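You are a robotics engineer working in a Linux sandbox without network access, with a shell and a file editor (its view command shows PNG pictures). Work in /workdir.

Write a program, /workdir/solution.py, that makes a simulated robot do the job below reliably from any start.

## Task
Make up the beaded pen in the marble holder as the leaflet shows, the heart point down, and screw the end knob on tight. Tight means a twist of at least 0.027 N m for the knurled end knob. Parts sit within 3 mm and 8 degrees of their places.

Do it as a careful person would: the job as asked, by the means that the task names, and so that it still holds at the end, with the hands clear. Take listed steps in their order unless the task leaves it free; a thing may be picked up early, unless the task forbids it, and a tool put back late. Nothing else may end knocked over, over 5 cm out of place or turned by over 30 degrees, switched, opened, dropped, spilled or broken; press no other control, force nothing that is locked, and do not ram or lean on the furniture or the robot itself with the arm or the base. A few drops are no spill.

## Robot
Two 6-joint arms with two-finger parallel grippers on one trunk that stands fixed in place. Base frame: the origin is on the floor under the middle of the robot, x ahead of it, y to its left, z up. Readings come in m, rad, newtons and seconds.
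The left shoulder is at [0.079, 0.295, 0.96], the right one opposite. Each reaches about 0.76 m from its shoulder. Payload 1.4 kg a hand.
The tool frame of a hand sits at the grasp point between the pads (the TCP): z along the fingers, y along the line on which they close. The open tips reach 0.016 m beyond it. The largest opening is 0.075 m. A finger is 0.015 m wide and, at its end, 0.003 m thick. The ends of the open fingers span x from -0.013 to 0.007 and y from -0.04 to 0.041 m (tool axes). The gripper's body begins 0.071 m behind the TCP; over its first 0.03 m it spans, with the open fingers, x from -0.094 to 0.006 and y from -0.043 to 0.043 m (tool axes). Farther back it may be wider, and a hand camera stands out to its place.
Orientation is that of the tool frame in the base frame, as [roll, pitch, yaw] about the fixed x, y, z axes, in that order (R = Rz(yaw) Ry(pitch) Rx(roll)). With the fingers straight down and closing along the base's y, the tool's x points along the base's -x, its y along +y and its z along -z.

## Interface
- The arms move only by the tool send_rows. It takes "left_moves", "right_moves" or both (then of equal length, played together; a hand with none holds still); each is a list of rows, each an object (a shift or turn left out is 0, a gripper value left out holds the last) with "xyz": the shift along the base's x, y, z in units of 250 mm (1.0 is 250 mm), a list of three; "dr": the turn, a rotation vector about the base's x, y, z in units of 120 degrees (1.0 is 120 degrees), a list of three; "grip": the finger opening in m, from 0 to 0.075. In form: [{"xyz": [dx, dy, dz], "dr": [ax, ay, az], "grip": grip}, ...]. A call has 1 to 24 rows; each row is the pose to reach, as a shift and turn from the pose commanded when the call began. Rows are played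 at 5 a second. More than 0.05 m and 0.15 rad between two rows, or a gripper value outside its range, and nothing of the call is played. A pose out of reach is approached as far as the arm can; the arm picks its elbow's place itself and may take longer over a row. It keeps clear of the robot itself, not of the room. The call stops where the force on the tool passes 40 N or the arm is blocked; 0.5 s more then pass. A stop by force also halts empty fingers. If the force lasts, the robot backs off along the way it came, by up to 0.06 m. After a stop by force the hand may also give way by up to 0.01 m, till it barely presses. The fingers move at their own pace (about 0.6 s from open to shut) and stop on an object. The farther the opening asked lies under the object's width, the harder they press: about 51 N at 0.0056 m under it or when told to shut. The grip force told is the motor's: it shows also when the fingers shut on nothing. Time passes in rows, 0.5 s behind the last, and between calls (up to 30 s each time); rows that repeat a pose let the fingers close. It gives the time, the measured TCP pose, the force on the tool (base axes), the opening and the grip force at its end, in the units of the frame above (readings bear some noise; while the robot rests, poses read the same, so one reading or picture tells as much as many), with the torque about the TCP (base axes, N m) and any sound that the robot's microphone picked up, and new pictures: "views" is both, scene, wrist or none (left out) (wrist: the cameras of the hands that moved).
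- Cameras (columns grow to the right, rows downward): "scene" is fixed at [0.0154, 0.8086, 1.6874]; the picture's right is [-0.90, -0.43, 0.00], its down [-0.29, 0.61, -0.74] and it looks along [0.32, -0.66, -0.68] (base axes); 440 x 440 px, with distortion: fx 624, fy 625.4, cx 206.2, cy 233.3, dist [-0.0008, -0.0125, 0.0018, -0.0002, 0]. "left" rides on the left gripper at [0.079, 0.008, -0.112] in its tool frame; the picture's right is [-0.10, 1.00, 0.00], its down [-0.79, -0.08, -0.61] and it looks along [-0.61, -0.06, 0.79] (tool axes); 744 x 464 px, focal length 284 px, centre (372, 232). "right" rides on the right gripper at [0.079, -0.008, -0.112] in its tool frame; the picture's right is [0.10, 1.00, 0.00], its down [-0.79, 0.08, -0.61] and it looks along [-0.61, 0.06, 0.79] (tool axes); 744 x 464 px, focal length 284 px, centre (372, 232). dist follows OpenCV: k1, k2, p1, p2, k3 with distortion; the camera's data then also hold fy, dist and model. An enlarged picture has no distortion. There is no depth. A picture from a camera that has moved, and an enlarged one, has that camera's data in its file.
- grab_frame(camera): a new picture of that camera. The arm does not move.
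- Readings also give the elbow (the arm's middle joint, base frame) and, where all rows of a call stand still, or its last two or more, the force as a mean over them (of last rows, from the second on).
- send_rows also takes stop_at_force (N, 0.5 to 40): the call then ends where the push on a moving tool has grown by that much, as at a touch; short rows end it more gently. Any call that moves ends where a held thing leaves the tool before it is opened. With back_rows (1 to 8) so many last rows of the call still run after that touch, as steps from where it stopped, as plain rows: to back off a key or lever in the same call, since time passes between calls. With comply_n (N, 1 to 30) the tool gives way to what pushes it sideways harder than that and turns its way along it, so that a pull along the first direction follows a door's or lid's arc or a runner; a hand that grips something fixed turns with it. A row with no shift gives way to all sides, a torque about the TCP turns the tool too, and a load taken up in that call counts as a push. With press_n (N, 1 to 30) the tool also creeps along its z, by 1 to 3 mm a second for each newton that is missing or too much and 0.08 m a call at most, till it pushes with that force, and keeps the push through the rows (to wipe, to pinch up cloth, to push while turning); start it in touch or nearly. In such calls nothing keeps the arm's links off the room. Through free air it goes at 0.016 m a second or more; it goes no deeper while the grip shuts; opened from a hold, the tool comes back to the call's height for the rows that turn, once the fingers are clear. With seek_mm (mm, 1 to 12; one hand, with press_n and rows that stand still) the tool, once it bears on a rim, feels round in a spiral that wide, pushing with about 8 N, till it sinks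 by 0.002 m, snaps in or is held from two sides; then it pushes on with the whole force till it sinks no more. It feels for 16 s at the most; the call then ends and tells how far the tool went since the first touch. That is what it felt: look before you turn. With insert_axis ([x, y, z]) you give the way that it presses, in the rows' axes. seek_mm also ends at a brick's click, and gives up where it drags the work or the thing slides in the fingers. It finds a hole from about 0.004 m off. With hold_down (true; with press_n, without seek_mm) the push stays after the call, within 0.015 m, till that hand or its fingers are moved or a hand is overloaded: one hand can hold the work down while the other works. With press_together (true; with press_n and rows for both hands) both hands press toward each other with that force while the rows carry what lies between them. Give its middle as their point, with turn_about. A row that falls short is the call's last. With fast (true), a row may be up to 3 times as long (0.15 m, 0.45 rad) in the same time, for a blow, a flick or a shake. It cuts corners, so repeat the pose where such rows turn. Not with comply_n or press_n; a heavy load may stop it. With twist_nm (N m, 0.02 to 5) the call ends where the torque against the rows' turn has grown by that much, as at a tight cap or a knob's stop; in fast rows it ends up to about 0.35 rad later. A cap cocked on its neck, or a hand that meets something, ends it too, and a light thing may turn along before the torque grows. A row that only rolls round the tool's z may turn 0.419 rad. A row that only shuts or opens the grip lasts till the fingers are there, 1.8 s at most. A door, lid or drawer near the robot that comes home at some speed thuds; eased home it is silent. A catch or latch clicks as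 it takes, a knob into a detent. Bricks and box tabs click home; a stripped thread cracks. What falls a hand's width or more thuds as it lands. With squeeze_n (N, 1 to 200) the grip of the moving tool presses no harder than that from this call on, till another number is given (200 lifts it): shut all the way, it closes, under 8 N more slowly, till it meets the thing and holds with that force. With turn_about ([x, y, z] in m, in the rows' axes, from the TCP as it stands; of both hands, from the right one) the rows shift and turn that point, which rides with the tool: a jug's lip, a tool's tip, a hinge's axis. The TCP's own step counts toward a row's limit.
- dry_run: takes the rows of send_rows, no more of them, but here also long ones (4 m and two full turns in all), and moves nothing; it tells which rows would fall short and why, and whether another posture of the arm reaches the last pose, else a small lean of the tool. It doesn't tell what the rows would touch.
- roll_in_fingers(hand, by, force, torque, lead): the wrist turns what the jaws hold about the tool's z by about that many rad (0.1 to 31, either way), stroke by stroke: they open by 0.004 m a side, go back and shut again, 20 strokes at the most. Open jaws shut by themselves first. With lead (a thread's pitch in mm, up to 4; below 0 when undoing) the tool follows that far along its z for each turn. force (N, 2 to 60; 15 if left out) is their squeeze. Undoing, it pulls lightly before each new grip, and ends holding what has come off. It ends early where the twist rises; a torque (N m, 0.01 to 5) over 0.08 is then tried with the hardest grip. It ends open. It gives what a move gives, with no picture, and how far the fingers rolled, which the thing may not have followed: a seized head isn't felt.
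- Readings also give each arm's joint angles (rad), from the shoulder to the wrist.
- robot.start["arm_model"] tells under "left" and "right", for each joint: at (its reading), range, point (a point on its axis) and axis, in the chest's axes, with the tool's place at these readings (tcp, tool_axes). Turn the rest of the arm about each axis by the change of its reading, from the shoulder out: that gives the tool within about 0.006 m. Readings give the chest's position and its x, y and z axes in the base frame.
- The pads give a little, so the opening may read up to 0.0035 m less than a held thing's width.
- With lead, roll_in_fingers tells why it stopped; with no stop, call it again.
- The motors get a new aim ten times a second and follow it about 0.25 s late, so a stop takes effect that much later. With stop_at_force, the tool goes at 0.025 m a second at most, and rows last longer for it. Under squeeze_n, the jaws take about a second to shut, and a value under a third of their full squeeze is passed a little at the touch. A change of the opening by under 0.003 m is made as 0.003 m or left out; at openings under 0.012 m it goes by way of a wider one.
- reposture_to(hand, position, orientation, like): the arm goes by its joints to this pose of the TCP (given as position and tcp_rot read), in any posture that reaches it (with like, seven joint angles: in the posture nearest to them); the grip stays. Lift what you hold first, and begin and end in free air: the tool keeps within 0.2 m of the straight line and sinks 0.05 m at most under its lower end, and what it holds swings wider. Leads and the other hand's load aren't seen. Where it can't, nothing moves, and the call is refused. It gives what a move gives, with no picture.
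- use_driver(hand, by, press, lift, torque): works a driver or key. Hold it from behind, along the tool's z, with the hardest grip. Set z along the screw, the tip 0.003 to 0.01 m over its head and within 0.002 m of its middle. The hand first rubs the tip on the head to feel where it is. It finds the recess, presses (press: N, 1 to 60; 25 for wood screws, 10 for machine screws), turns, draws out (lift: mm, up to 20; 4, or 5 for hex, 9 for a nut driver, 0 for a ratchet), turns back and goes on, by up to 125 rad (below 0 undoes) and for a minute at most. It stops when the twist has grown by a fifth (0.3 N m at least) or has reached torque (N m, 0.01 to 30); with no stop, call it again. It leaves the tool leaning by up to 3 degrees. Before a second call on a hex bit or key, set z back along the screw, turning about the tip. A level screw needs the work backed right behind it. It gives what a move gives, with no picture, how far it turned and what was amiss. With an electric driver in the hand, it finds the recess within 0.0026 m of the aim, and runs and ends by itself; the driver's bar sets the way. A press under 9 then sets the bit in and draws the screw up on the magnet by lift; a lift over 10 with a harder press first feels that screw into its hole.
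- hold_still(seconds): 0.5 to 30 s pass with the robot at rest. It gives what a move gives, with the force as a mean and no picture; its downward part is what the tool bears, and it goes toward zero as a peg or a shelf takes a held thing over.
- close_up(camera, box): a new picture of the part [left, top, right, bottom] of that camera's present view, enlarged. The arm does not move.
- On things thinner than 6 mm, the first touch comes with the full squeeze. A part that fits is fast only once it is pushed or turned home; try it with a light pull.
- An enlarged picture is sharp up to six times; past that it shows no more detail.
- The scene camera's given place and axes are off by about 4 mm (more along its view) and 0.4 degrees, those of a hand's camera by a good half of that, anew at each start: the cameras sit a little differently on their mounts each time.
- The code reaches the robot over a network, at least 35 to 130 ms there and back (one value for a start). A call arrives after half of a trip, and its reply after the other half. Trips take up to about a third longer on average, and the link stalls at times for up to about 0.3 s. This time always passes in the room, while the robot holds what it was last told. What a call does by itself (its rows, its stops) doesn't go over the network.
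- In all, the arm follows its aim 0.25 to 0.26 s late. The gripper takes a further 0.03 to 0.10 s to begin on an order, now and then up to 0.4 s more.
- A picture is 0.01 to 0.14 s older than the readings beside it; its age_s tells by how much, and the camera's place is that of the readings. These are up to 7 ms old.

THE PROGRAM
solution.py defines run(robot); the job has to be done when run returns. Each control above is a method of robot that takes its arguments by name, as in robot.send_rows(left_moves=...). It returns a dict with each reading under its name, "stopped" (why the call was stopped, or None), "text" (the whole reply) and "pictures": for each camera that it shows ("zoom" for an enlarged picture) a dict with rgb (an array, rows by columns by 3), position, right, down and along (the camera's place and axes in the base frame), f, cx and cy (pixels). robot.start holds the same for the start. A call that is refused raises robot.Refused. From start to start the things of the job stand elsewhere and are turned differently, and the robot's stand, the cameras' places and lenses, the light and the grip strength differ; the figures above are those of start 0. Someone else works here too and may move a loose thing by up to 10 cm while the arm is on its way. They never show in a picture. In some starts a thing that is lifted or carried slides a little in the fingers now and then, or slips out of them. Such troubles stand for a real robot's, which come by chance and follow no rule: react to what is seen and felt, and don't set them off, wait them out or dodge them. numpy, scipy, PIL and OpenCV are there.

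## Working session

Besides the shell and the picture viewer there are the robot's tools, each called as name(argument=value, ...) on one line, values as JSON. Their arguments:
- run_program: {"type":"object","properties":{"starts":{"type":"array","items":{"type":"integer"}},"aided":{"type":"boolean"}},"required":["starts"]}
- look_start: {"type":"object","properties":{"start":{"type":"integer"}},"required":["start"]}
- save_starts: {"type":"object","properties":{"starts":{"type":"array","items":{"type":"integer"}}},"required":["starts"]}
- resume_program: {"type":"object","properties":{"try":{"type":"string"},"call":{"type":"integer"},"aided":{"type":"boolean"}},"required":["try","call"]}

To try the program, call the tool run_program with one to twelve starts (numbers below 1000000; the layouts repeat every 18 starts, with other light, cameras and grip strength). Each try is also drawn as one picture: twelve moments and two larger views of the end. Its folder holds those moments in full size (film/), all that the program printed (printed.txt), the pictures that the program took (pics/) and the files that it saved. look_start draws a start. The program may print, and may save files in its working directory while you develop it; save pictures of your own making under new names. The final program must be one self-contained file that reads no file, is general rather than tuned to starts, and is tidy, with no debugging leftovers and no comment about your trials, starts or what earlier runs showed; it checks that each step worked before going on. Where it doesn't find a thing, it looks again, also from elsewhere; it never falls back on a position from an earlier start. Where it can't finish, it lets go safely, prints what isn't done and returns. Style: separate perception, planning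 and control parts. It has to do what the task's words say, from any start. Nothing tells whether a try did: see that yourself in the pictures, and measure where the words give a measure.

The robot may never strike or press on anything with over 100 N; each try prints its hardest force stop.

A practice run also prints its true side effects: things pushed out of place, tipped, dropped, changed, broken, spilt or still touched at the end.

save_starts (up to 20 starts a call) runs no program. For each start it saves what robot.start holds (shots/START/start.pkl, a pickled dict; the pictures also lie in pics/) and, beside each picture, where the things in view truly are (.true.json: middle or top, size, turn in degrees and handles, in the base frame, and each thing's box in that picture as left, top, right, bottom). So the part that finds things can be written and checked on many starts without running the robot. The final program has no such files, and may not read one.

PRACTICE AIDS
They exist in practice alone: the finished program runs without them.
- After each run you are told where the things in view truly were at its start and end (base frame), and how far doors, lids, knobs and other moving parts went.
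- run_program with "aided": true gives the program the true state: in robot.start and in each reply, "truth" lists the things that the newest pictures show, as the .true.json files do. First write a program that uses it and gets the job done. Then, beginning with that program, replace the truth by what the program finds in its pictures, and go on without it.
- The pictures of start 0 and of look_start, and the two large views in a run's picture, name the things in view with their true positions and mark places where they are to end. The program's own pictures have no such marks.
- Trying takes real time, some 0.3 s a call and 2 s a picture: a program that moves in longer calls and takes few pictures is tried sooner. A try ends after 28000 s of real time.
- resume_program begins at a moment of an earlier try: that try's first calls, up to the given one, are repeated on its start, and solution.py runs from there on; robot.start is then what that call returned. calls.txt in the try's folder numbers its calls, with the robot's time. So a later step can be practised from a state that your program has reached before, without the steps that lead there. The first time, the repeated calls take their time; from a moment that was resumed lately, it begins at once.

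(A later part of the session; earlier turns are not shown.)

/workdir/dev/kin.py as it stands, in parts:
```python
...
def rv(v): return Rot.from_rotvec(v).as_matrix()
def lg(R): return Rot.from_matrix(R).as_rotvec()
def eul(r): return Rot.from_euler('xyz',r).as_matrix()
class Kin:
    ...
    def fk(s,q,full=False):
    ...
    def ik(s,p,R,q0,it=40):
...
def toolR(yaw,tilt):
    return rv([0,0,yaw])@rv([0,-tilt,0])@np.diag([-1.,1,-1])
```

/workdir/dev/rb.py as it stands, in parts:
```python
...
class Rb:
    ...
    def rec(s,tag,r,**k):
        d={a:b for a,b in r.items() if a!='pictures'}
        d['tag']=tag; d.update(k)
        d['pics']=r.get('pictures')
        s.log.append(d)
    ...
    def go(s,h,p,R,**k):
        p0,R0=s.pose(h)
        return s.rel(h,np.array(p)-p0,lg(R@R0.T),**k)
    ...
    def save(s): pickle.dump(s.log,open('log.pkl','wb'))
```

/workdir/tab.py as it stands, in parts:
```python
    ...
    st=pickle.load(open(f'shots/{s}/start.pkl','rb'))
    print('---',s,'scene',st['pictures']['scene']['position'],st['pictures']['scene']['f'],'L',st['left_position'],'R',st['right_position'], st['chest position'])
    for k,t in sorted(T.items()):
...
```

View /workdir/a.png

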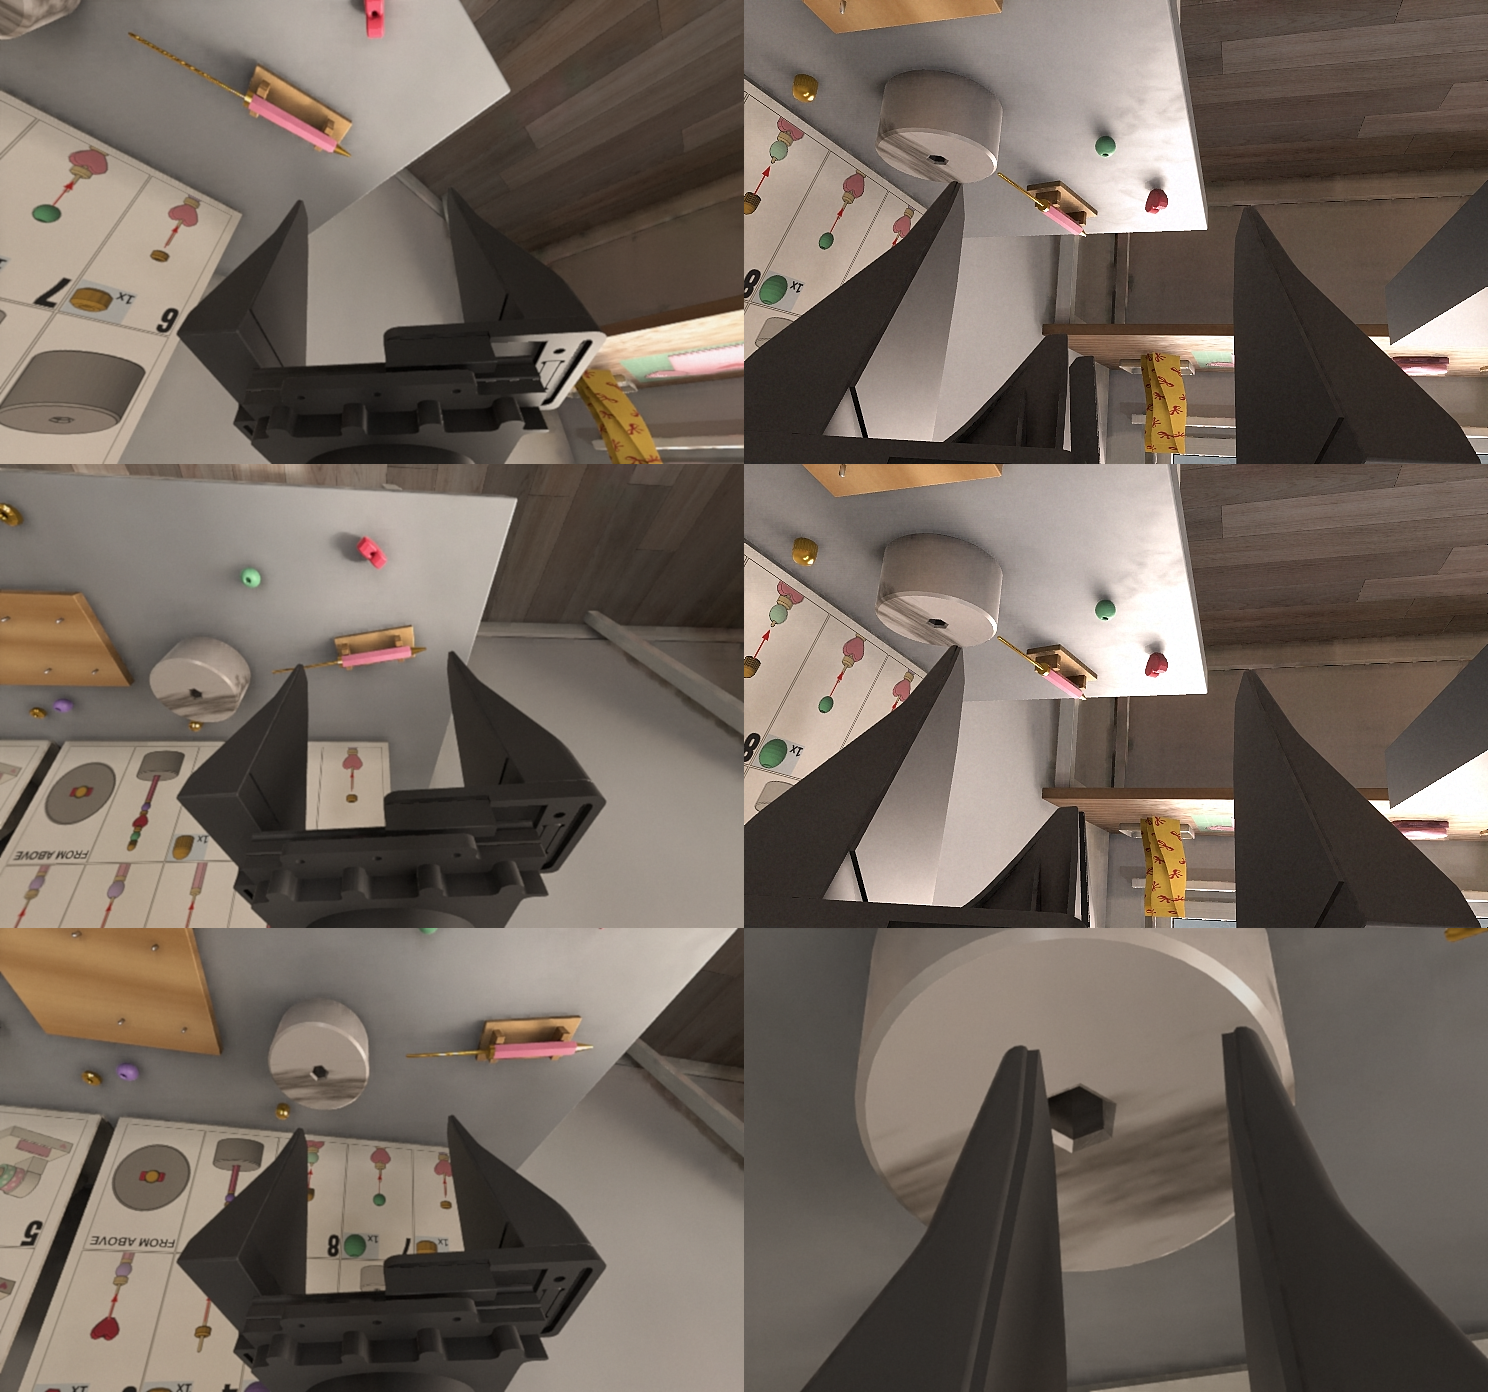

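```bash
cd /workdir; cat > dev/sfm.py <<'E'
import pickle,sys,cv2,time
sys.path.insert(0,'/workdir/dev')
from kin import *
from scipy.optimize import least_squares
from scipy.sparse import lil_matrix
np.set_printoptions(precision=3,suppress=True,linewidth=170)
L=pickle.load(open(sys.argv[1]+'/log.pkl','rb'))
st=L[0]; hand='left'
V=[d for d in L if d['tag']=='pose']
truth={}
for d in L:
    for t in d.get('truth',[]): truth[(t['name'],tuple(t['centre']))]=t
sift=cv2.SIFT_create(nfeatures=1500,contrastThreshold=0.02)
mask=np.full((464,744),255,np.uint8)
cv2.fillPoly(mask,[np.array([[300,190],[320,200],[320,310],[435,310],[440,180],[460,180],[615,320],[600,463],[225,463],[165,325]])],0)
F=[];cams=[]
for d in V:
    P=d['pics'][hand]
    g=cv2.cvtColor(P['rgb'],cv2.COLOR_RGB2GRAY)
    k,de=sift.detectAndCompute(g,mask)
    F.append((np.array([a.pt for a in k])+0.25,de))
    cams.append((np.array(P['position']),Rot.from_matrix(np.array([P['right'],P['down'],P['along']]).T).as_matrix(),P['f'],P['cx'],P['cy']))
print(cams[0][2:],[len(f[0]) for f in F])
bf=cv2.BFMatcher()
par={}
def find(a):
    while par.setdefault(a,a)!=a: a=par[a]
    return a
def ray(i,uv):
    c,R,f,cx,cy=cams[i]; d=np.c_[(uv[:,0]-cx)/f,(uv[:,1]-cy)/f,np.ones(len(uv))]; return d
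for i in range(len(V)):
  for j in range(i):
    m=[a for a,b in bf.knnMatch(F[i][1],F[j][1],k=2) if a.distance<0.7*b.distance]
    if len(m)<15: continue
    a=ray(i,F[i][0][[x.queryIdx for x in m]]);b=ray(j,F[j][0][[x.trainIdx for x in m]])
    E,inl=cv2.findEssentialMat(a[:,:2],b[:,:2],np.eye(3),cv2.RANSAC,0.999,1/284)
    if inl is None or inl.sum()<15: continue
    for x,o in zip(m,inl.ravel()):
        if o: par[find((i,x.queryIdx))]=find((j,x.trainIdx))
tr={}
for a in list(par): tr.setdefault(find(a),[]).append(a)
tr=[t for t in tr.values() if len(t)>=4 and len({a[0] for a in t})==len(t)]
def tri(t,C):
    A=np.zeros((3,3));b=np.zeros(3)
    for i,uv in t:
        d=C[i][1]@ray(i,uv[None])[0]; d/=np.linalg.norm(d); M=np.eye(3)-np.outer(d,d);A+=M;b+=M@C[i][0]
    return np.linalg.solve(A,b)
tr=[[(i,F[i][0][k]) for i,k in t] for t in tr]
X=np.array([tri(t,cams) for t in tr]); keep=(X[:,2]>0.7)&(X[:,0]>0.3)&(X[:,0]<0.9)
tr=[t for t,k in zip(tr,keep) if k];X=X[keep]
print(len(tr))
# beads as anchors
anc=[]
for (n,c),t in truth.items():
    if n not in('green bead','purple bead','heart bead'): continue
    for i,d in enumerate(V):
        hsv=cv2.cvtColor(d['pics'][hand]['rgb'],cv2.COLOR_RGB2HSV).astype(int)
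        h,s=hsv[...,0],hsv[...,1]
        m={'green bead':(h>50)&(h<90)&(s>60),'purple bead':(h>120)&(h<155)&(s>50),'heart bead':((h>170)|(h<3))&(s>140)}[n]
        m=cv2.morphologyEx(m.astype(np.uint8),cv2.MORPH_CLOSE,np.ones((5,5),np.uint8))
        nn,lab,stt,cen=cv2.connectedComponentsWithStats(m)
        x=cams[i][1].T@(np.array(c)-cams[i][0]); uv=x[:2]/x[2]*cams[i][2]+cams[i][3:]
        if x[2]<0 or not(20<uv[0]<724 and 20<uv[1]<440) or mask[int(uv[1]),int(uv[0])]==0: continue
        o=[k for k in range(1,nn) if stt[k,4]>40 and np.linalg.norm(cen[k]+.5-uv)<25]
        if len(o)==1: anc.append((i,cen[o[0]]+.5,np.array(c)))
print('anchors',len(anc))
oi=np.array([i for t in tr for i,_ in t]);op=np.array([k for k,t in enumerate(tr) for _ in t]);ouv=np.array([u for t in tr for _,u in t])
ai=np.array([a[0] for a in anc]);auv=np.array([a[1] for a in anc]);aX=np.array([a[2] for a in anc])
C0=np.array([c[0] for c in cams]);R0=np.array([c[1] for c in cams]);f,cx,cy=cams[0][2:];N=len(V)
def proj(C,R,i,X):
    x=np.einsum('nji,nj->ni',R[i],X-C[i]);return x[:,:2]/x[:,2:]*f+[cx,cy]
def res(p):
    c=p[:6*N].reshape(N,6);C=C0+c[:,:3]*1e-3;R=Rot.from_rotvec(c[:,3:]*1e-2).as_matrix()@R0;XX=X+p[6*N:].reshape(-1,3)*1e-3
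    return np.r_[(proj(C,R,oi,XX[op])-ouv).ravel(),(proj(C,R,ai,aX)-auv).ravel()*0.7,c.ravel()*0.003]
S=lil_matrix((2*len(oi)+2*len(ai)+6*N,6*N+3*len(X)),dtype=int)
for n,(i,k) in enumerate(zip(oi,op)): S[2*n:2*n+2,6*i:6*i+6]=1;S[2*n:2*n+2,6*N+3*k:6*N+3*k+3]=1
for n,i in enumerate(ai): S[2*len(oi)+2*n:2*len(oi)+2*n+2,6*i:6*i+6]=1
for n in range(6*N): S[2*len(oi)+2*len(ai)+n,n]=1
from scipy.optimize._numdiff import approx_derivative,group_columns
import scipy.sparse as sp, scipy.sparse.linalg as sl
S=S.tocsr();g=group_columns(S)
p=np.zeros(S.shape[1])
for it,sc in enumerate([10,5,3,2,1,1]+[0.5]*14):
    r=res(p);Jm=approx_derivative(res,p,sparsity=(S,g),method='2-point',abs_step=1e-4);w=1/np.sqrt(1+(r/sc)**2)
    Jw=sp.diags(w)@Jm;p=p-sl.spsolve((Jw.T@Jw+1e-5*sp.eye(len(p))).tocsc(),Jw.T@(w*r))
r=res(p);print('median res',np.median(np.abs(r[:2*len(oi)])),'anchor',np.median(np.abs(r[2*len(oi):2*len(oi)+2*len(ai)])))
c=p[:6*N].reshape(N,6);out=[]
for i,d in enumerate(V):
    print(i,(oi==i).sum(),(ai==i).sum(),c[i,:3].round(1),np.degrees(c[i,3:]*1e-2).round(2),np.array(d[hand+'_joint angles'])[J],d[hand+'_force'])
    out.append(dict(n=(oi==i).sum(),C0=C0[i],R0=R0[i],C=C0[i]+c[i,:3]*1e-3,R=rv(c[i,3:]*1e-2)@R0[i],q=np.array(d[hand+'_joint angles'])[J],F=np.r_[d[hand+'_force'],d[hand+'_moment']]))
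pickle.dump(out,open(sys.argv[1]+'/sfm.pkl','wb'))
E
time python3 dev/sfm.py runs/005_start1
```

```text
(284.3, 372.0, 232.0) [597, 629, 583, 988, 1053, 1181, 859, 1207, 743, 989, 1127, 1162, 962, 901, 1177, 782, 1191, 1219, 756, 1052, 908, 1062, 1011, 1026, 820, 1018, 1039, 882, 1242, 1019, 642, 703, 1004, 1190, 679, 1004]
923
anchors 34
median res 0.16061613178544576 anchor 0.09770840284805862
0 71 1 [-11.2  -2.2  -6. ] [ 2.48 -3.34 -4.05] [-0.056  0.445  1.698  0.901  1.695  0.909] [-1.8, -0.3, 0.1]
1 103 3 [-7.7  0.1 -7.9] [ 1.96 -4.08 -4.05] [0.065 0.572 1.428 1.185 1.566 0.276] [-4.3, 0.7, -0.5]
2 108 1 [-7.8 -2.8 -6. ] [ 1.41 -4.28 -3.75] [0.337 0.773 1.096 1.154 1.655 0.651] [-1.3, 0.8, 0.7]
3 164 1 [-7.8 -6.   1.3] [ 1.29 -3.35 -2.69] [0.703 0.686 1.239 0.892 2.197 1.047] [-4.1, 4.2, -1.4]
4 179 1 [-1.6 -5.2  4.1] [ 2.6  -5.34 -1.61] [ 0.295  0.346  1.953  0.169  1.312 -0.305] [3.1, -1.8, 0.5]
5 282 1 [-6.  -6.6 -1.2] [ 0.63 -4.3  -2.93] [0.761 0.749 0.993 1.066 1.829 0.653] [-4.3, 5.0, -2.9]
6 215 1 [-3.3 -1.9  0.8] [ 3.51 -4.08 -2.1 ] [ 0.061  0.171  1.977  0.417  1.477 -0.15 ] [3.4, -0.7, 0.5]
7 245 1 [-1.2 -3.6  2.8] [ 2.16 -5.62 -1.84] [ 0.361  0.185  1.827  0.567  1.332 -0.368] [-3.0, 1.6, -1.2]
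8 124 1 [-9.9 -2.4 -6.9] [ 1.99 -3.91 -4.16] [0.094 0.656 1.354 1.065 1.6   0.658] [-4.6, 1.0, -0.3]
9 173 1 [-8.6  0.3 -5.6] [ 2.26 -3.58 -3.41] [0.113 0.021 1.901 1.021 1.792 0.84 ] [2.8, 0.1, 1.5]
10 235 0 [-6.  -7.8  0.6] [ 0.37 -4.44 -2.26] [0.937 0.552 1.372 0.737 1.93  0.581] [-1.6, 3.7, -0.5]
11 258 1 [-7.7 -7.5  1.8] [ 0.93 -4.   -2.38] [0.867 0.358 1.716 0.565 2.079 0.702] [2.4, -2.9, 1.1]
12 160 1 [-3.3 -4.8 -2.2] [ 1.21 -5.12 -2.93] [0.552 0.099 1.82  0.82  1.623 0.11 ] [0.6, -1.4, 0.4]
13 192 2 [-6.  -2.3 -1. ] [ 1.51 -3.83 -2.78] [ 0.534 -0.183  2.108  0.784  2.051  0.808] [1.5, -1.3, 0.9]
14 219 1 [-3.1 -7.1  2.5] [ 1.38 -5.79 -1.79] [ 0.571  0.445  1.489  0.618  1.426 -0.227] [-2.9, 1.0, -1.8]
15 117 1 [-3.  -0.6 -2.7] [ 2.16 -4.04 -3.83] [0.154 0.168 2.091 0.716 1.566 0.002] [3.2, -1.5, 0.5]
16 222 0 [-4.1 -7.8 -0.7] [ 0.53 -5.55 -2.21] [0.757 0.539 1.384 0.707 1.583 0.033] [-3.1, 3.2, -1.4]
17 299 1 [-5.8 -6.  -0.1] [ 1.76 -4.25 -2.56] [0.532 0.384 1.532 0.714 1.824 0.405] [2.3, -3.0, 0.5]
18 110 1 [-9.8 -3.3 -4. ] [ 1.13 -4.2  -4.21] [0.382 0.454 1.641 0.962 1.684 0.984] [0.1, -0.1, 1.8]
19 210 1 [-6.2 -7.  -1. ] [ 0.26 -4.35 -2.83] [0.878 0.618 1.435 0.745 1.868 0.679] [-2.4, 2.8, -1.1]
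20 161 0 [-5.9 -6.4 -3.1] [ 0.61 -4.63 -3.38] [0.67  0.349 1.73  0.798 1.726 0.487] [3.1, -2.1, 0.5]
21 197 2 [-4.4 -1.5 -3.2] [ 2.81 -3.99 -3.29] [ 0.089  0.349  1.562  0.953  1.569 -0.014] [-5.1, -0.2, -1.6]
22 71 0 [-3.  -8.2 -1.8] [-0.18 -4.95 -3.52] [ 0.773  0.899  0.922  1.147  1.55  -0.131] [-1.9, 2.1, -0.4]
23 234 1 [-6.4 -4.5 -1.2] [ 1.66 -4.02 -2.87] [0.511 0.112 1.806 0.799 1.93  0.675] [2.3, -2.8, 1.1]
24 179 1 [-7.5 -3.8 -4.4] [ 1.95 -4.14 -3.32] [0.323 0.538 1.203 1.124 1.754 0.536] [-5.5, 1.8, -2.5]
25 81 1 [-1.5 -6.5  0.8] [ 1.09 -5.55 -2.92] [ 0.539  0.227  2.004  0.621  1.445 -0.387] [2.8, -1.0, 0.4]
26 202 1 [-2.8 -7.3  3.4] [ 1.32 -5.69 -1.78] [ 0.6    0.59   1.447  0.517  1.428 -0.229] [-3.9, 2.6, -0.7]
27 160 0 [-7.8  0.4 -6.3] [ 2.76 -3.28 -3.51] [-0.017  0.204  1.838  0.82   1.745  0.541] [0.7, -0.2, -1.4]
28 241 1 [-1.7 -4.7  3. ] [ 1.61 -6.01 -1.22] [ 0.499  0.012  1.986  0.447  1.342 -0.246] [-2.3, 1.4, -1.4]
29 175 1 [-4.4 -7.5 -2. ] [ 1.18 -4.96 -3.56] [0.511 0.881 0.733 1.274 1.566 0.007] [-5.6, 2.6, -1.6]
30 87 0 [-8.5 -1.4 -3.2] [ 2.76 -2.61 -3.45] [-0.035  0.18   2.046  0.66   1.862  0.808] [3.0, -0.2, -0.6]
31 136 1 [-8.5 -1.8 -5.9] [ 1.41 -5.06 -3.99] [0.197 1.002 0.649 1.515 1.543 0.602] [5.8, 0.3, 1.7]
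32 85 1 [-2.4 -8.9  0. ] [ 0.48 -4.56 -3.78] [ 0.6    0.738  1.15   1.196  1.55  -0.367] [0.1, -0.5, 0.4]
33 338 1 [-4.4 -4.7  0.9] [ 1.69 -4.34 -2.06] [0.59  0.307 1.665 0.607 1.84  0.365] [3.6, -1.7, 0.8]
34 140 1 [-8.3 -2.9 -5.7] [ 1.65 -4.09 -4.01] [0.283 0.705 1.21  1.114 1.662 0.653] [-5.0, 2.3, -1.1]
35 144 1 [-7.7  0.4 -3.3] [ 2.73 -2.94 -3.49] [-0.019 -0.009  2.1    0.789  1.78   0.686] [2.7, -0.9, 1.4]
real	1m52.343s
user	2m4.349s
sys	0m3.451s
```

```bash
cd /workdir; cat > dev/fit.py <<'E'
import pickle,sys
sys.path.insert(0,'/workdir/dev')
from kin import *
from scipy.optimize import least_squares
np.set_printoptions(precision=3,suppress=True,linewidth=170)
D=pickle.load(open(sys.argv[1]+'/sfm.pkl','rb'))
L=pickle.load(open(sys.argv[1]+'/log.pkl','rb'));st=L[0]
K=Kin(st,'left')
# camera in tool from readings
T=[]
for d in D:
    p,R=K.fk(d['q']);T.append(np.r_[R.T@(d['C0']-p),lg(R.T@d['R0'])])
T=np.array(T);print(T.mean(0)*1000,T.std(0)*1000)
tc=T.mean(0)
def grav(q):
    p,R,P,A=K.fk(q,True)
    ms=[(1.2,1,(P[1]+P[2])/2),(1.0,2,(P[2]+P[3])/2),(0.45,3,P[3]),(0.4,4,P[4]),(0.7,5,P[5]+R[:,2]*0.04)]
    t=np.zeros(6)
    for m,j,c in ms:
        for i in range(j+1): t[i]+=A[i]@np.cross(c-P[i],[0,0,-9.8*m])
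    return t
G=np.array([grav(d['q']) for d in D]);print(G.mean(0),G.std(0))
Q=np.array([d['q'] for d in D]);dQ=np.sign(np.diff(np.vstack([np.array(st['left_joint angles'])[J],Q]),axis=0))
def model(x,i,use):
    d=D[i];q=d['q'];dq=x[:6].copy()
    if 'g' in use: dq+=x[18:24]*G[i]
    if 'b' in use: dq+=x[24:30]*dQ[i]
    if 's' in use: dq+=x[30:36]*np.tanh(G[i]/0.1)
    if 'l' in use: dq+=x[36:42]*(q-Q.mean(0))
    p,R=K.fk(q+dq)
    C=p+R@(tc[:3]+x[6:9]);Rc=R@rv(x[9:12])@rv(tc[3:])
    W=rv(x[15:18]);C=W@(C-[0.5,0.1,0.75])+[0.5,0.1,0.75]+x[12:15];Rc=W@Rc
    return np.r_[(C-d['C'])*1000,np.degrees(lg(Rc@d['R'].T))*3]
for use in ['','g','gb','gs','gl','gbsl']:
    pri=np.r_[[0.1]*6,[0.003]*3,[0.005]*3,[0.003]*3,[0.01]*3,[0.05]*24]
    r=least_squares(lambda x:np.r_[np.concatenate([model(x,i,use) for i in range(len(D))]),x/pri],np.zeros(42),x_scale=0.01)
    e=r.fun[:-42].reshape(-1,6)/[1,1,1,3,3,3];x=r.x
    print(use,'rms',e.std(0))
    print('  off',np.degrees(x[:6]),'cam',x[6:9]*1000,np.degrees(x[9:12]),'W',x[12:15]*1000,np.degrees(x[15:18]))
    print('  g',np.degrees(x[18:24]),'b',np.degrees(x[24:30]),'s',np.degrees(x[30:36]),'l',x[36:42])
E
python3 dev/fit.py runs/005_start1
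```

```text
[  79.21     7.64  -112.369 -497.644 -545.505 1600.702] [0.259 0.229 0.258 1.266 1.196 0.959]
[ 0.     8.679  5.486  0.549 -0.051  0.   ] [0.    2.01  0.264 0.23  0.094 0.   ]
 rms [0.534 0.776 0.958 0.124 0.189 0.219]
  off [ 1.55  -0.185  0.484 -3.793  2.693 -3.577] cam [-0.229 -1.472 -1.537] [0.26  0.273 0.038] W [-8.715  0.468  2.987] [-0.278 -0.414  0.924]
  g [0. 0. 0. 0. 0. 0.] b [0. 0. 0. 0. 0. 0.] s [0. 0. 0. 0. 0. 0.] l [0. 0. 0. 0. 0. 0.]
g rms [0.538 0.734 0.787 0.104 0.174 0.175]
  off [ 1.624 -0.671 -1.    -3.551  2.867 -3.602] cam [-0.04  -1.577  0.387] [0.253 0.022 0.04 ] W [-7.805 -0.203  4.561] [-0.474 -0.477  1.002]
  g [-0.     0.05   0.267  0.279  2.167 -0.   ] b [0. 0. 0. 0. 0. 0.] s [0. 0. 0. 0. 0. 0.] l [0. 0. 0. 0. 0. 0.]
gb rms [0.489 0.601 0.78  0.102 0.177 0.093]
  off [ 1.66  -0.585 -0.918 -3.668  2.843 -3.542] cam [-0.213 -1.433  0.301] [0.222 0.123 0.037] W [-8.297  0.121  4.52 ] [-0.44  -0.449  0.971]
  g [ 0.     0.04   0.259  0.189  1.361 -0.   ] b [-0.096 -0.023 -0.051 -0.048 -0.05  -0.064] s [0. 0. 0. 0. 0. 0.] l [0. 0. 0. 0. 0. 0.]
gs rms [0.548 0.713 0.782 0.104 0.162 0.171]
  off [ 1.631 -0.524 -0.856 -4.134  2.881 -3.585] cam [-0.162 -1.564  0.464] [ 0.266 -0.055  0.039] W [-7.915 -0.149  4.262] [-0.462 -0.448  1.   ]
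  g [-0.     0.048  0.275  0.183  0.19  -0.   ] b [ 0. -0. -0.  0.  0.  0.] s [-0.    -0.131 -0.214  0.715  0.412 -0.   ] l [0. 0. 0. 0. 0. 0.]
gl rms [0.484 0.718 0.739 0.093 0.151 0.153]
  off [ 1.629 -1.906 -0.545 -2.843  2.773 -3.636] cam [-0.259 -1.542 -0.461] [0.211 0.129 0.039] W [-7.636 -0.333  2.18 ] [-0.507 -0.514  1.015]
  g [ 0.     0.182  0.135 -0.503  0.315 -0.   ] b [-0.  0.  0. -0. -0.  0.] s [0. 0. 0. 0. 0. 0.] l [-0.002 -0.02  -0.006 -0.018 -0.013 -0.003]
gbsl rms [0.465 0.617 0.729 0.092 0.142 0.099]
  off [ 1.674 -1.793 -0.449 -3.473  2.844 -3.572] cam [-0.372 -1.49   0.1  ] [0.193 0.13  0.038] W [-7.749 -0.206  1.999] [-0.495 -0.464  0.993]
  g [ 0.     0.207  0.147 -0.605  0.079 -0.   ] b [-0.092 -0.015 -0.036 -0.02  -0.034 -0.054] s [ 0.    -0.448 -0.112  0.728  0.184 -0.001] l [ 0.001 -0.022 -0.005 -0.018 -0.003 -0.001]
```

```bash
cd /workdir; cat > dev/lag.py <<'E'
import pickle,sys
sys.path.insert(0,'/workdir/dev')
from kin import *
import cv2
np.set_printoptions(precision=1,suppress=True,linewidth=170)
st=pickle.load(open('shots/1/start.pkl','rb'));K=Kin(st,'left')
def track(run):
    L=pickle.load(open(run+'/log.pkl','rb'))
    p=np.array(st['left_position']);R=eul(st['left_tcp_rot']);out=[]
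    for d in L:
        if d.get('hand')!='left': continue
        r=d['rows'][-1];p=p+np.array(r['xyz'])*.25;R=rv(np.array(r['dr'])*np.radians(120))@R
        q=np.array(d['left_joint angles'])[J];qc,e=K.ik(p,R,q);out.append((qc,q))
    return np.array(out)
A=track('runs/005_start1');B=track('runs/004_start1')
img=np.full((900,1500,3),255,np.uint8)
def plot(k,x,y,xr,yr,line=True,c=(200,0,0)):
    ox,oy=(k%4)*375,(k//4)*300
    P=np.c_[ox+20+(x-xr[0])/(xr[1]-xr[0])*340,oy+280-(y-yr[0])/(yr[1]-yr[0])*260].astype(np.int32)
    cv2.rectangle(img,(ox+20,oy+20),(ox+360,oy+280),(0,0,0));cv2.putText(img,'%.0f..%.0f / %.0f..%.0f'%(*xr,*yr),(ox+25,oy+15),0,0.45,(0,0,0))
    if line: cv2.polylines(img,[P],False,(180,180,180))
    for a in P: cv2.circle(img,tuple(map(int,a)),2,c,-1)
for j in range(6):
    x=(B[4:,0,j]-B[4,0,j])*1000;y=(B[4:,1,j]-B[4,0,j])*1000
    m=max(abs(x).max(),abs(y).max());plot(j,x,y,(-m,m),(-m,m))
    dq=np.diff(A[:,0,j]);lag=(A[1:,0,j]-A[1:,1,j])*1000
    plot(6+j,A[1:,0,j][dq>0]*1000,lag[dq>0],(A[:,0,j].min()*1000,A[:,0,j].max()*1000),(-25,25),False,(0,0,255))
    plot(6+j,A[1:,0,j][dq<0]*1000,lag[dq<0],(A[:,0,j].min()*1000,A[:,0,j].max()*1000),(-25,25),False)
    print(j,'+',lag[dq>0].mean().round(1),lag[dq>0].std().round(1),'-',lag[dq<0].mean().round(1),lag[dq<0].std().round(1))
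cv2.imwrite('a.png',img)
E
python3 dev/lag.py
```

```text
0 + 3.5 2.5 - -2.7 2.9
1 + 13.7 7.1 - -9.0 8.2
2 + 5.2 8.1 - -12.1 14.9
3 + 5.0 7.4 - -3.1 6.9
4 + 7.4 4.5 - -6.0 2.9
5 + 5.4 5.2 - -8.5 2.7
```

View /workdir/a.png

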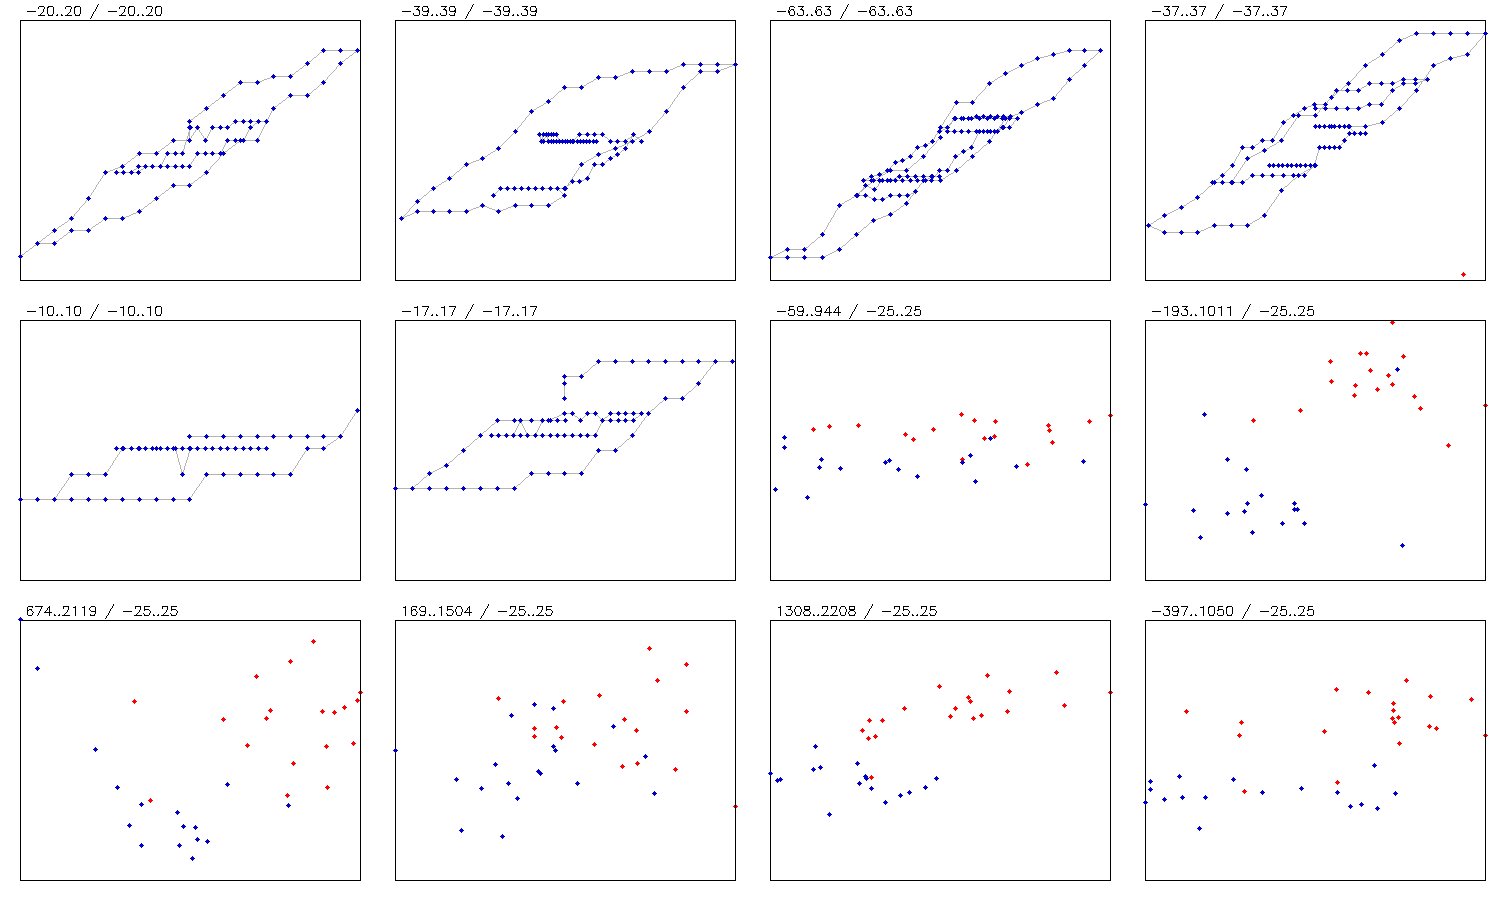

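```bash
cd /workdir; cat > solution.py <<'E'
import sys,os
sys.path.insert(0,'/workdir/dev')
from rb import *
np.set_printoptions(precision=4,suppress=True,linewidth=150)
POSES=[(0.28,0.36,1.02,10,5,0),(0.39,0.34,0.95,-45,25,0),(0.36,0.24,1.04,35,15,-15),(0.27,0.18,0.94,-10,25,20),(0.39,0.12,0.93,30,20,0),
(0.36,0.06,1.03,-60,0,-10),(0.30,0.0,0.96,0,5,0),(0.38,-0.05,0.98,-30,30,15)]
def run(robot):
    b=Rb(robot)
    b.rec('start',robot.start)
    b.go('right',[0.24,-0.40,1.0],toolR(0,0))
    for h,sg in(('left',1),('right',-1)):
        for x,y,z,yaw,tilt,side in POSES:
            R=toolR(np.radians(yaw*sg),np.radians(tilt))@rv([np.radians(side*sg),0,0])
            b.go(h,[x,y*sg,z],R,hold=2,views='wrist',tag='pose')
        for x,y,z,yaw,tilt in [(0.46,0.02,0.88,-35,35),(0.45,0.15,0.87,-10,20)]:
            b.go(h,[x,y*sg,z],toolR(np.radians(yaw*sg),np.radians(tilt)),hold=2,views='wrist',tag='val')
        b.go(h,[0.24,0.40*sg,1.0],toolR(0,0),views='scene' if h=='right' else 'none',tag='park')
    b.save()
E
```

```text
(no output)
```

run_program(starts=[18,19,20,21,22,23,24,25,26], aided=true)

```text
start 18: the program ran to its end; ended at 59 s after 23 calls; force stops 0; side effects: none; picture: runs/006_start18/film.png
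truly, at the start (base frame, m): marble pen holder middle [0.407, 0.258, 0.762], turned -4.0 degrees; pen barrel middle [0.511, 0.178, 0.761], turned 104.0 degrees; purple bead middle [0.482, -0.141, 0.757], turned 15.0 degrees; gold spacer middle [0.397, -0.055, 0.744], turned -7.0 degrees; heart bead middle [0.437, 0.041, 0.75], turned -147.0 degrees; gold spacer middle [0.579, 0.079, 0.744], turned -62.0 degrees; green bead middle [0.388, -0.091, 0.747], turned -125.0 degrees; knurled end knob middle [0.427, 0.181, 0.748], turned -3.0 degrees; bead board middle [0.479, -0.09, 0.748], turned -89.0 degrees; washi dispenser middle [0.487, -0.27, 0.78], turned -90.0 degrees; leaflet middle [0.698, 0.035, 0.883], turned -90.0 degrees; pen rest middle [0.504, 0.206, 0.75], turned -76.0 degrees
truly, at the end (base frame, m): marble pen holder middle [0.407, 0.258, 0.762], turned -4.0 degrees; pen barrel middle [0.511, 0.178, 0.761], turned 104.0 degrees; purple bead middle [0.482, -0.141, 0.757], turned 15.0 degrees; gold spacer middle [0.397, -0.055, 0.744], turned -7.0 degrees; heart bead middle [0.437, 0.041, 0.75], turned -147.0 degrees; gold spacer middle [0.579, 0.079, 0.744], turned -62.0 degrees; green bead middle [0.388, -0.091, 0.747], turned -125.0 degrees; knurled end knob middle [0.427, 0.181, 0.748], turned -3.0 degrees; purple washi roll middle [0.454, -0.573, 0.767], turned 0.0 degrees; washi dispenser middle [0.487, -0.27, 0.78], turned -90.0 degrees; roll rest middle [0.455, -0.6, 0.745], turned -90.0 degrees; green washi roll middle [0.454, -0.628, 0.767], turned 0.0 degrees; pen rest middle [0.504, 0.206, 0.75], turned -76.0 degrees

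start 19: the program ran to its end; ended at 61 s after 23 calls; force stops 0; side effects: none; picture: runs/006_start19/film.png
truly, at the start (base frame, m): marble pen holder middle [0.517, 0.097, 0.762], turned 15.0 degrees; pen barrel middle [0.489, 0.246, 0.761], turned 102.0 degrees; purple bead middle [0.566, -0.082, 0.747], turned -27.0 degrees; gold spacer middle [0.376, -0.008, 0.744], turned 122.0 degrees; heart bead middle [0.391, 0.266, 0.75], turned -131.0 degrees; gold spacer middle [0.581, -0.122, 0.744], turned -163.0 degrees; green bead middle [0.415, 0.162, 0.747], turned 51.0 degrees; knurled end knob middle [0.596, 0.056, 0.748], turned 157.0 degrees; pen rest middle [0.483, 0.275, 0.75], turned -78.0 degrees; bead board middle [0.485, -0.06, 0.748], turned -90.0 degrees; washi dispenser middle [0.487, -0.22, 0.78], turned -90.0 degrees; leaflet middle [0.704, 0.09, 0.883], turned -90.0 degrees
truly, at the end (base frame, m): marble pen holder middle [0.517, 0.097, 0.762], turned 15.0 degrees; pen barrel middle [0.489, 0.246, 0.761], turned 102.0 degrees; purple bead middle [0.566, -0.082, 0.747], turned -27.0 degrees; gold spacer middle [0.376, -0.008, 0.744], turned 122.0 degrees; heart bead middle [0.391, 0.266, 0.75], turned -131.0 degrees; gold spacer middle [0.581, -0.122, 0.744], turned -163.0 degrees; green bead middle [0.415, 0.162, 0.747], turned 51.0 degrees; knurled end knob middle [0.596, 0.056, 0.748], turned 157.0 degrees; roll rest middle [0.455, -0.55, 0.745], turned -90.0 degrees; pen rest middle [0.483, 0.275, 0.75], turned -78.0 degrees; washi dispenser middle [0.487, -0.22, 0.78], turned -90.0 degrees; pink washi roll middle [0.544, -0.523, 0.767], turned 0.0 degrees; roll rest middle [0.545, -0.55, 0.745], turned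 -90.0 degrees; wooden spindle middle [0.499, -0.669, 0.76], turned 0.0 degrees

start 20: the program ran to its end; ended at 60 s after 23 calls; force stops 0; side effects: none; picture: runs/006_start20/film.png
truly, at the start (base frame, m): marble pen holder middle [0.602, 0.073, 0.762], turned 9.0 degrees; pen barrel middle [0.571, 0.233, 0.761], turned 120.0 degrees; purple bead middle [0.443, -0.11, 0.747], turned -104.0 degrees; gold spacer middle [0.65, 0.193, 0.744], turned -88.0 degrees; heart bead middle [0.437, 0.06, 0.75], turned 12.0 degrees; gold spacer middle [0.529, -0.005, 0.744], turned 156.0 degrees; green bead middle [0.521, 0.045, 0.747], turned -62.0 degrees; knurled end knob middle [0.488, 0.111, 0.748], turned 98.0 degrees; pen rest middle [0.556, 0.258, 0.75], turned -60.0 degrees; bead board middle [0.535, -0.11, 0.748], turned -90.0 degrees; washi dispenser middle [0.537, -0.27, 0.78], turned -90.0 degrees
truly, at the end (base frame, m): marble pen holder middle [0.602, 0.073, 0.762], turned 9.0 degrees; pen barrel middle [0.571, 0.233, 0.761], turned 120.0 degrees; purple bead middle [0.443, -0.11, 0.747], turned -104.0 degrees; gold spacer middle [0.65, 0.193, 0.744], turned -88.0 degrees; heart bead middle [0.437, 0.06, 0.75], turned 12.0 degrees; gold spacer middle [0.529, -0.005, 0.744], turned 156.0 degrees; green bead middle [0.521, 0.045, 0.747], turned -62.0 degrees; knurled end knob middle [0.488, 0.111, 0.748], turned 98.0 degrees; washi dispenser middle [0.537, -0.27, 0.78], turned -90.0 degrees; roll rest middle [0.505, -0.6, 0.745], turned -90.0 degrees; green washi roll middle [0.504, -0.628, 0.767], turned 0.0 degrees; pen rest middle [0.556, 0.258, 0.75], turned -60.0 degrees

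start 21: the program ran to its end; ended at 61 s after 23 calls; force stops 0; side effects: none; picture: runs/006_start21/film.png
truly, at the start (base frame, m): marble pen holder middle [0.486, 0.095, 0.762], turned 9.0 degrees; pen barrel middle [0.421, 0.284, 0.761], turned 95.0 degrees; purple bead middle [0.57, -0.102, 0.747], turned 118.0 degrees; gold spacer middle [0.469, 0.174, 0.744], turned -113.0 degrees; heart bead middle [0.574, 0.023, 0.75], turned 65.0 degrees; gold spacer middle [0.398, 0.009, 0.744], turned 2.0 degrees; green bead middle [0.365, 0.039, 0.747], turned -165.0 degrees; knurled end knob middle [0.497, 0.216, 0.748], turned 128.0 degrees; pen rest middle [0.419, 0.313, 0.75], turned -85.0 degrees; washi dispenser middle [0.487, -0.22, 0.78], turned -90.0 degrees; bead board middle [0.485, -0.06, 0.748], turned -90.0 degrees; leaflet middle [0.704, 0.09, 0.883], turned -90.0 degrees
truly, at the end (base frame, m): marble pen holder middle [0.486, 0.095, 0.762], turned 9.0 degrees; pen barrel middle [0.421, 0.284, 0.761], turned 95.0 degrees; purple bead middle [0.57, -0.102, 0.747], turned 118.0 degrees; gold spacer middle [0.469, 0.174, 0.744], turned -113.0 degrees; heart bead middle [0.574, 0.023, 0.75], turned 65.0 degrees; gold spacer middle [0.398, 0.009, 0.744], turned 2.0 degrees; green bead middle [0.365, 0.039, 0.747], turned -165.0 degrees; knurled end knob middle [0.497, 0.216, 0.748], turned 128.0 degrees; pen rest middle [0.419, 0.313, 0.75], turned -85.0 degrees; green washi roll middle [0.454, -0.578, 0.767], turned 0.0 degrees; roll rest middle [0.455, -0.55, 0.745], turned -90.0 degrees; washi dispenser middle [0.487, -0.22, 0.78], turned -90.0 degrees; roll rest middle [0.545, -0.55, 0.745], turned -90.0 degrees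; wooden spindle middle [0.499, -0.669, 0.76], turned 0.0 degrees

start 22: the program ran to its end; ended at 61 s after 23 calls; force stops 0; side effects: none; picture: runs/006_start22/film.png
truly, at the start (base frame, m): marble pen holder middle [0.41, 0.158, 0.762], turned -180.0 degrees; pen barrel middle [0.56, 0.12, 0.761], turned 82.0 degrees; purple bead middle [0.461, -0.018, 0.747], turned -145.0 degrees; gold spacer middle [0.457, -0.122, 0.754], turned 150.0 degrees; heart bead middle [0.386, -0.187, 0.75], turned 38.0 degrees; gold spacer middle [0.566, -0.204, 0.744], turned 33.0 degrees; green bead middle [0.504, 0.004, 0.747], turned -23.0 degrees; knurled end knob middle [0.551, 0.003, 0.748], turned -42.0 degrees; bead board middle [0.483, -0.137, 0.748], turned -90.0 degrees; washi dispenser middle [0.487, -0.32, 0.78], turned -90.0 degrees; pen rest middle [0.564, 0.149, 0.75], turned -98.0 degrees; leaflet middle [0.685, 0.027, 0.883], turned -91.0 degrees
truly, at the end (base frame, m): marble pen holder middle [0.41, 0.158, 0.762], turned -180.0 degrees; pen barrel middle [0.56, 0.12, 0.761], turned 82.0 degrees; purple bead middle [0.461, -0.018, 0.747], turned -145.0 degrees; gold spacer middle [0.457, -0.122, 0.754], turned 150.0 degrees; heart bead middle [0.386, -0.187, 0.75], turned 38.0 degrees; gold spacer middle [0.566, -0.204, 0.744], turned 33.0 degrees; green bead middle [0.504, 0.004, 0.747], turned -23.0 degrees; knurled end knob middle [0.551, 0.003, 0.748], turned -42.0 degrees; washi dispenser middle [0.487, -0.32, 0.78], turned -90.0 degrees; purple washi roll middle [0.454, -0.623, 0.767], turned 0.0 degrees; roll rest middle [0.455, -0.65, 0.745], turned -90.0 degrees; green washi roll middle [0.454, -0.678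, 0.767], turned 0.0 degrees; bead board middle [0.483, -0.137, 0.748], turned -90.0 degrees

start 23: the program ran to its end; ended at 61 s after 23 calls; force stops 0; side effects: none; picture: runs/006_start23/film.png
truly, at the start (base frame, m): marble pen holder middle [0.56, 0.133, 0.762], turned -148.0 degrees; pen barrel middle [0.542, 0.291, 0.761], turned 109.0 degrees; purple bead middle [0.454, 0.002, 0.747], turned -22.0 degrees; gold spacer middle [0.438, 0.06, 0.744], turned 157.0 degrees; heart bead middle [0.61, 0.27, 0.75], turned 80.0 degrees; gold spacer middle [0.458, 0.245, 0.744], turned 17.0 degrees; green bead middle [0.636, 0.032, 0.747], turned -23.0 degrees; knurled end knob middle [0.459, 0.135, 0.748], turned 33.0 degrees; pen rest middle [0.532, 0.319, 0.75], turned -71.0 degrees; bead board middle [0.535, -0.01, 0.748], turned -90.0 degrees; washi dispenser middle [0.537, -0.17, 0.78], turned -90.0 degrees
truly, at the end (base frame, m): marble pen holder middle [0.56, 0.133, 0.762], turned -148.0 degrees; pen barrel middle [0.542, 0.291, 0.761], turned 109.0 degrees; purple bead middle [0.454, 0.002, 0.747], turned -22.0 degrees; gold spacer middle [0.438, 0.06, 0.744], turned 157.0 degrees; heart bead middle [0.61, 0.27, 0.75], turned 80.0 degrees; gold spacer middle [0.458, 0.245, 0.744], turned 17.0 degrees; green bead middle [0.636, 0.032, 0.747], turned -23.0 degrees; knurled end knob middle [0.459, 0.135, 0.748], turned 33.0 degrees; purple washi roll middle [0.504, -0.473, 0.767], turned 0.0 degrees; roll rest middle [0.505, -0.5, 0.745], turned -90.0 degrees; pen rest middle [0.532, 0.319, 0.75], turned -71.0 degrees; pink washi roll middle [0.594, -0.473, 0.767], turned 0.0 degrees; roll rest middle [0.595,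 -0.5, 0.745], turned -90.0 degrees; washi dispenser middle [0.537, -0.17, 0.78], turned -90.0 degrees

start 24: the program ran to its end; ended at 60 s after 23 calls; force stops 0; side effects: none; picture: runs/006_start24/film.png
truly, at the start (base frame, m): marble pen holder middle [0.503, 0.098, 0.762], turned 177.0 degrees; pen barrel middle [0.503, 0.236, 0.761], turned 70.0 degrees; purple bead middle [0.439, -0.073, 0.757], turned 126.0 degrees; gold spacer middle [0.453, -0.016, 0.754], turned -155.0 degrees; heart bead middle [0.419, 0.327, 0.75], turned -40.0 degrees; gold spacer middle [0.544, -0.021, 0.744], turned 28.0 degrees; green bead middle [0.386, 0.084, 0.747], turned 104.0 degrees; knurled end knob middle [0.414, 0.038, 0.748], turned -47.0 degrees; pen rest middle [0.513, 0.264, 0.75], turned -110.0 degrees; bead board middle [0.451, -0.077, 0.748], turned -94.0 degrees; washi dispenser middle [0.488, -0.22, 0.78], turned -90.0 degrees; leaflet middle [0.674, 0.141, 0.883], turned -82.0 degrees
truly, at the end (base frame, m): marble pen holder middle [0.503, 0.098, 0.762], turned 177.0 degrees; pen barrel middle [0.503, 0.236, 0.761], turned 70.0 degrees; purple bead middle [0.439, -0.073, 0.757], turned 126.0 degrees; gold spacer middle [0.453, -0.016, 0.754], turned -155.0 degrees; gold spacer middle [0.544, -0.021, 0.744], turned 28.0 degrees; green bead middle [0.386, 0.084, 0.747], turned 104.0 degrees; knurled end knob middle [0.414, 0.038, 0.748], turned -47.0 degrees; green washi roll middle [0.454, -0.577, 0.767], turned 0.0 degrees; roll rest middle [0.455, -0.55, 0.745], turned -90.0 degrees; washi dispenser middle [0.488, -0.22, 0.78], turned -90.0 degrees; pink washi roll middle [0.544, -0.523, 0.767], turned 0.0 degrees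; pen rest middle [0.513, 0.264, 0.75], turned -110.0 degrees; roll rest middle [0.545, -0.55, 0.745], turned -90.0 degrees; wooden spindle middle [0.499, -0.669, 0.76], turned 0.0 degrees

start 25: the program ran to its end; ended at 59 s after 23 calls; force stops 0; side effects: none; picture: runs/006_start25/film.png
truly, at the start (base frame, m): marble pen holder middle [0.546, -0.025, 0.762], turned -69.0 degrees; pen barrel middle [0.537, 0.163, 0.761], turned 125.0 degrees; purple bead middle [0.425, -0.029, 0.747], turned 131.0 degrees; gold spacer middle [0.424, 0.044, 0.744], turned 38.0 degrees; heart bead middle [0.366, -0.129, 0.75], turned 56.0 degrees; gold spacer middle [0.48, 0.062, 0.744], turned 120.0 degrees; green bead middle [0.568, -0.18, 0.747], turned 85.0 degrees; knurled end knob middle [0.515, -0.156, 0.747], turned -78.0 degrees; bead board middle [0.457, -0.169, 0.748], turned -80.0 degrees; washi dispenser middle [0.487, -0.32, 0.78], turned -90.0 degrees; pen rest middle [0.521, 0.187, 0.75], turned -55.0 degrees
truly, at the end (base frame, m): marble pen holder middle [0.546, -0.025, 0.762], turned -69.0 degrees; pen barrel middle [0.537, 0.163, 0.761], turned 125.0 degrees; purple bead middle [0.425, -0.029, 0.747], turned 131.0 degrees; gold spacer middle [0.424, 0.044, 0.744], turned 38.0 degrees; heart bead middle [0.366, -0.129, 0.75], turned 56.0 degrees; gold spacer middle [0.48, 0.062, 0.744], turned 120.0 degrees; green bead middle [0.568, -0.18, 0.747], turned 85.0 degrees; knurled end knob middle [0.515, -0.156, 0.747], turned -78.0 degrees; washi dispenser middle [0.487, -0.32, 0.78], turned -90.0 degrees; purple washi roll middle [0.454, -0.623, 0.767], turned 0.0 degrees; roll rest middle [0.455, -0.65, 0.745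], turned -90.0 degrees; bead board middle [0.457, -0.169, 0.748], turned -80.0 degrees; green washi roll middle [0.454, -0.678, 0.767], turned 0.0 degrees; pen rest middle [0.521, 0.187, 0.75], turned -55.0 degrees

start 26: the program ran to its end; ended at 61 s after 23 calls; force stops 0; side effects: none; picture: runs/006_start26/film.png
truly, at the start (base frame, m): marble pen holder middle [0.521, 0.175, 0.762], turned 93.0 degrees; pen barrel middle [0.519, 0.352, 0.761], turned 94.0 degrees; purple bead middle [0.397, -0.06, 0.747], turned 52.0 degrees; gold spacer middle [0.405, -0.01, 0.744], turned 88.0 degrees; heart bead middle [0.398, 0.244, 0.75], turned -94.0 degrees; gold spacer middle [0.507, 0.082, 0.754], turned -28.0 degrees; green bead middle [0.407, 0.065, 0.747], turned 42.0 degrees; knurled end knob middle [0.402, 0.137, 0.748], turned -38.0 degrees; washi dispenser middle [0.487, -0.12, 0.78], turned -90.0 degrees; pen rest middle [0.517, 0.381, 0.75], turned -86.0 degrees; bead board middle [0.499, 0.035, 0.748], turned -101.0 degrees; leaflet middle [0.681, 0.213, 0.883], turned -88.0 degrees
truly, at the end (base frame, m): marble pen holder middle [0.521, 0.175, 0.762], turned 93.0 degrees; pen barrel middle [0.519, 0.352, 0.761], turned 94.0 degrees; purple bead middle [0.397, -0.06, 0.747], turned 52.0 degrees; gold spacer middle [0.405, -0.01, 0.744], turned 88.0 degrees; gold spacer middle [0.507, 0.082, 0.754], turned -28.0 degrees; green bead middle [0.407, 0.065, 0.747], turned 42.0 degrees; knurled end knob middle [0.402, 0.137, 0.748], turned -38.0 degrees; purple washi roll middle [0.454, -0.423, 0.767], turned 0.0 degrees; green washi roll middle [0.454, -0.478, 0.767], turned 0.0 degrees; roll rest middle [0.455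, -0.45, 0.745], turned -90.0 degrees; pen rest middle [0.517, 0.381, 0.75], turned -86.0 degrees; pink washi roll middle [0.544, -0.423, 0.767], turned 0.0 degrees; roll rest middle [0.545, -0.45, 0.745], turned -90.0 degrees; spindle rest middle [0.5, -0.575, 0.745], turned -90.0 degrees
```

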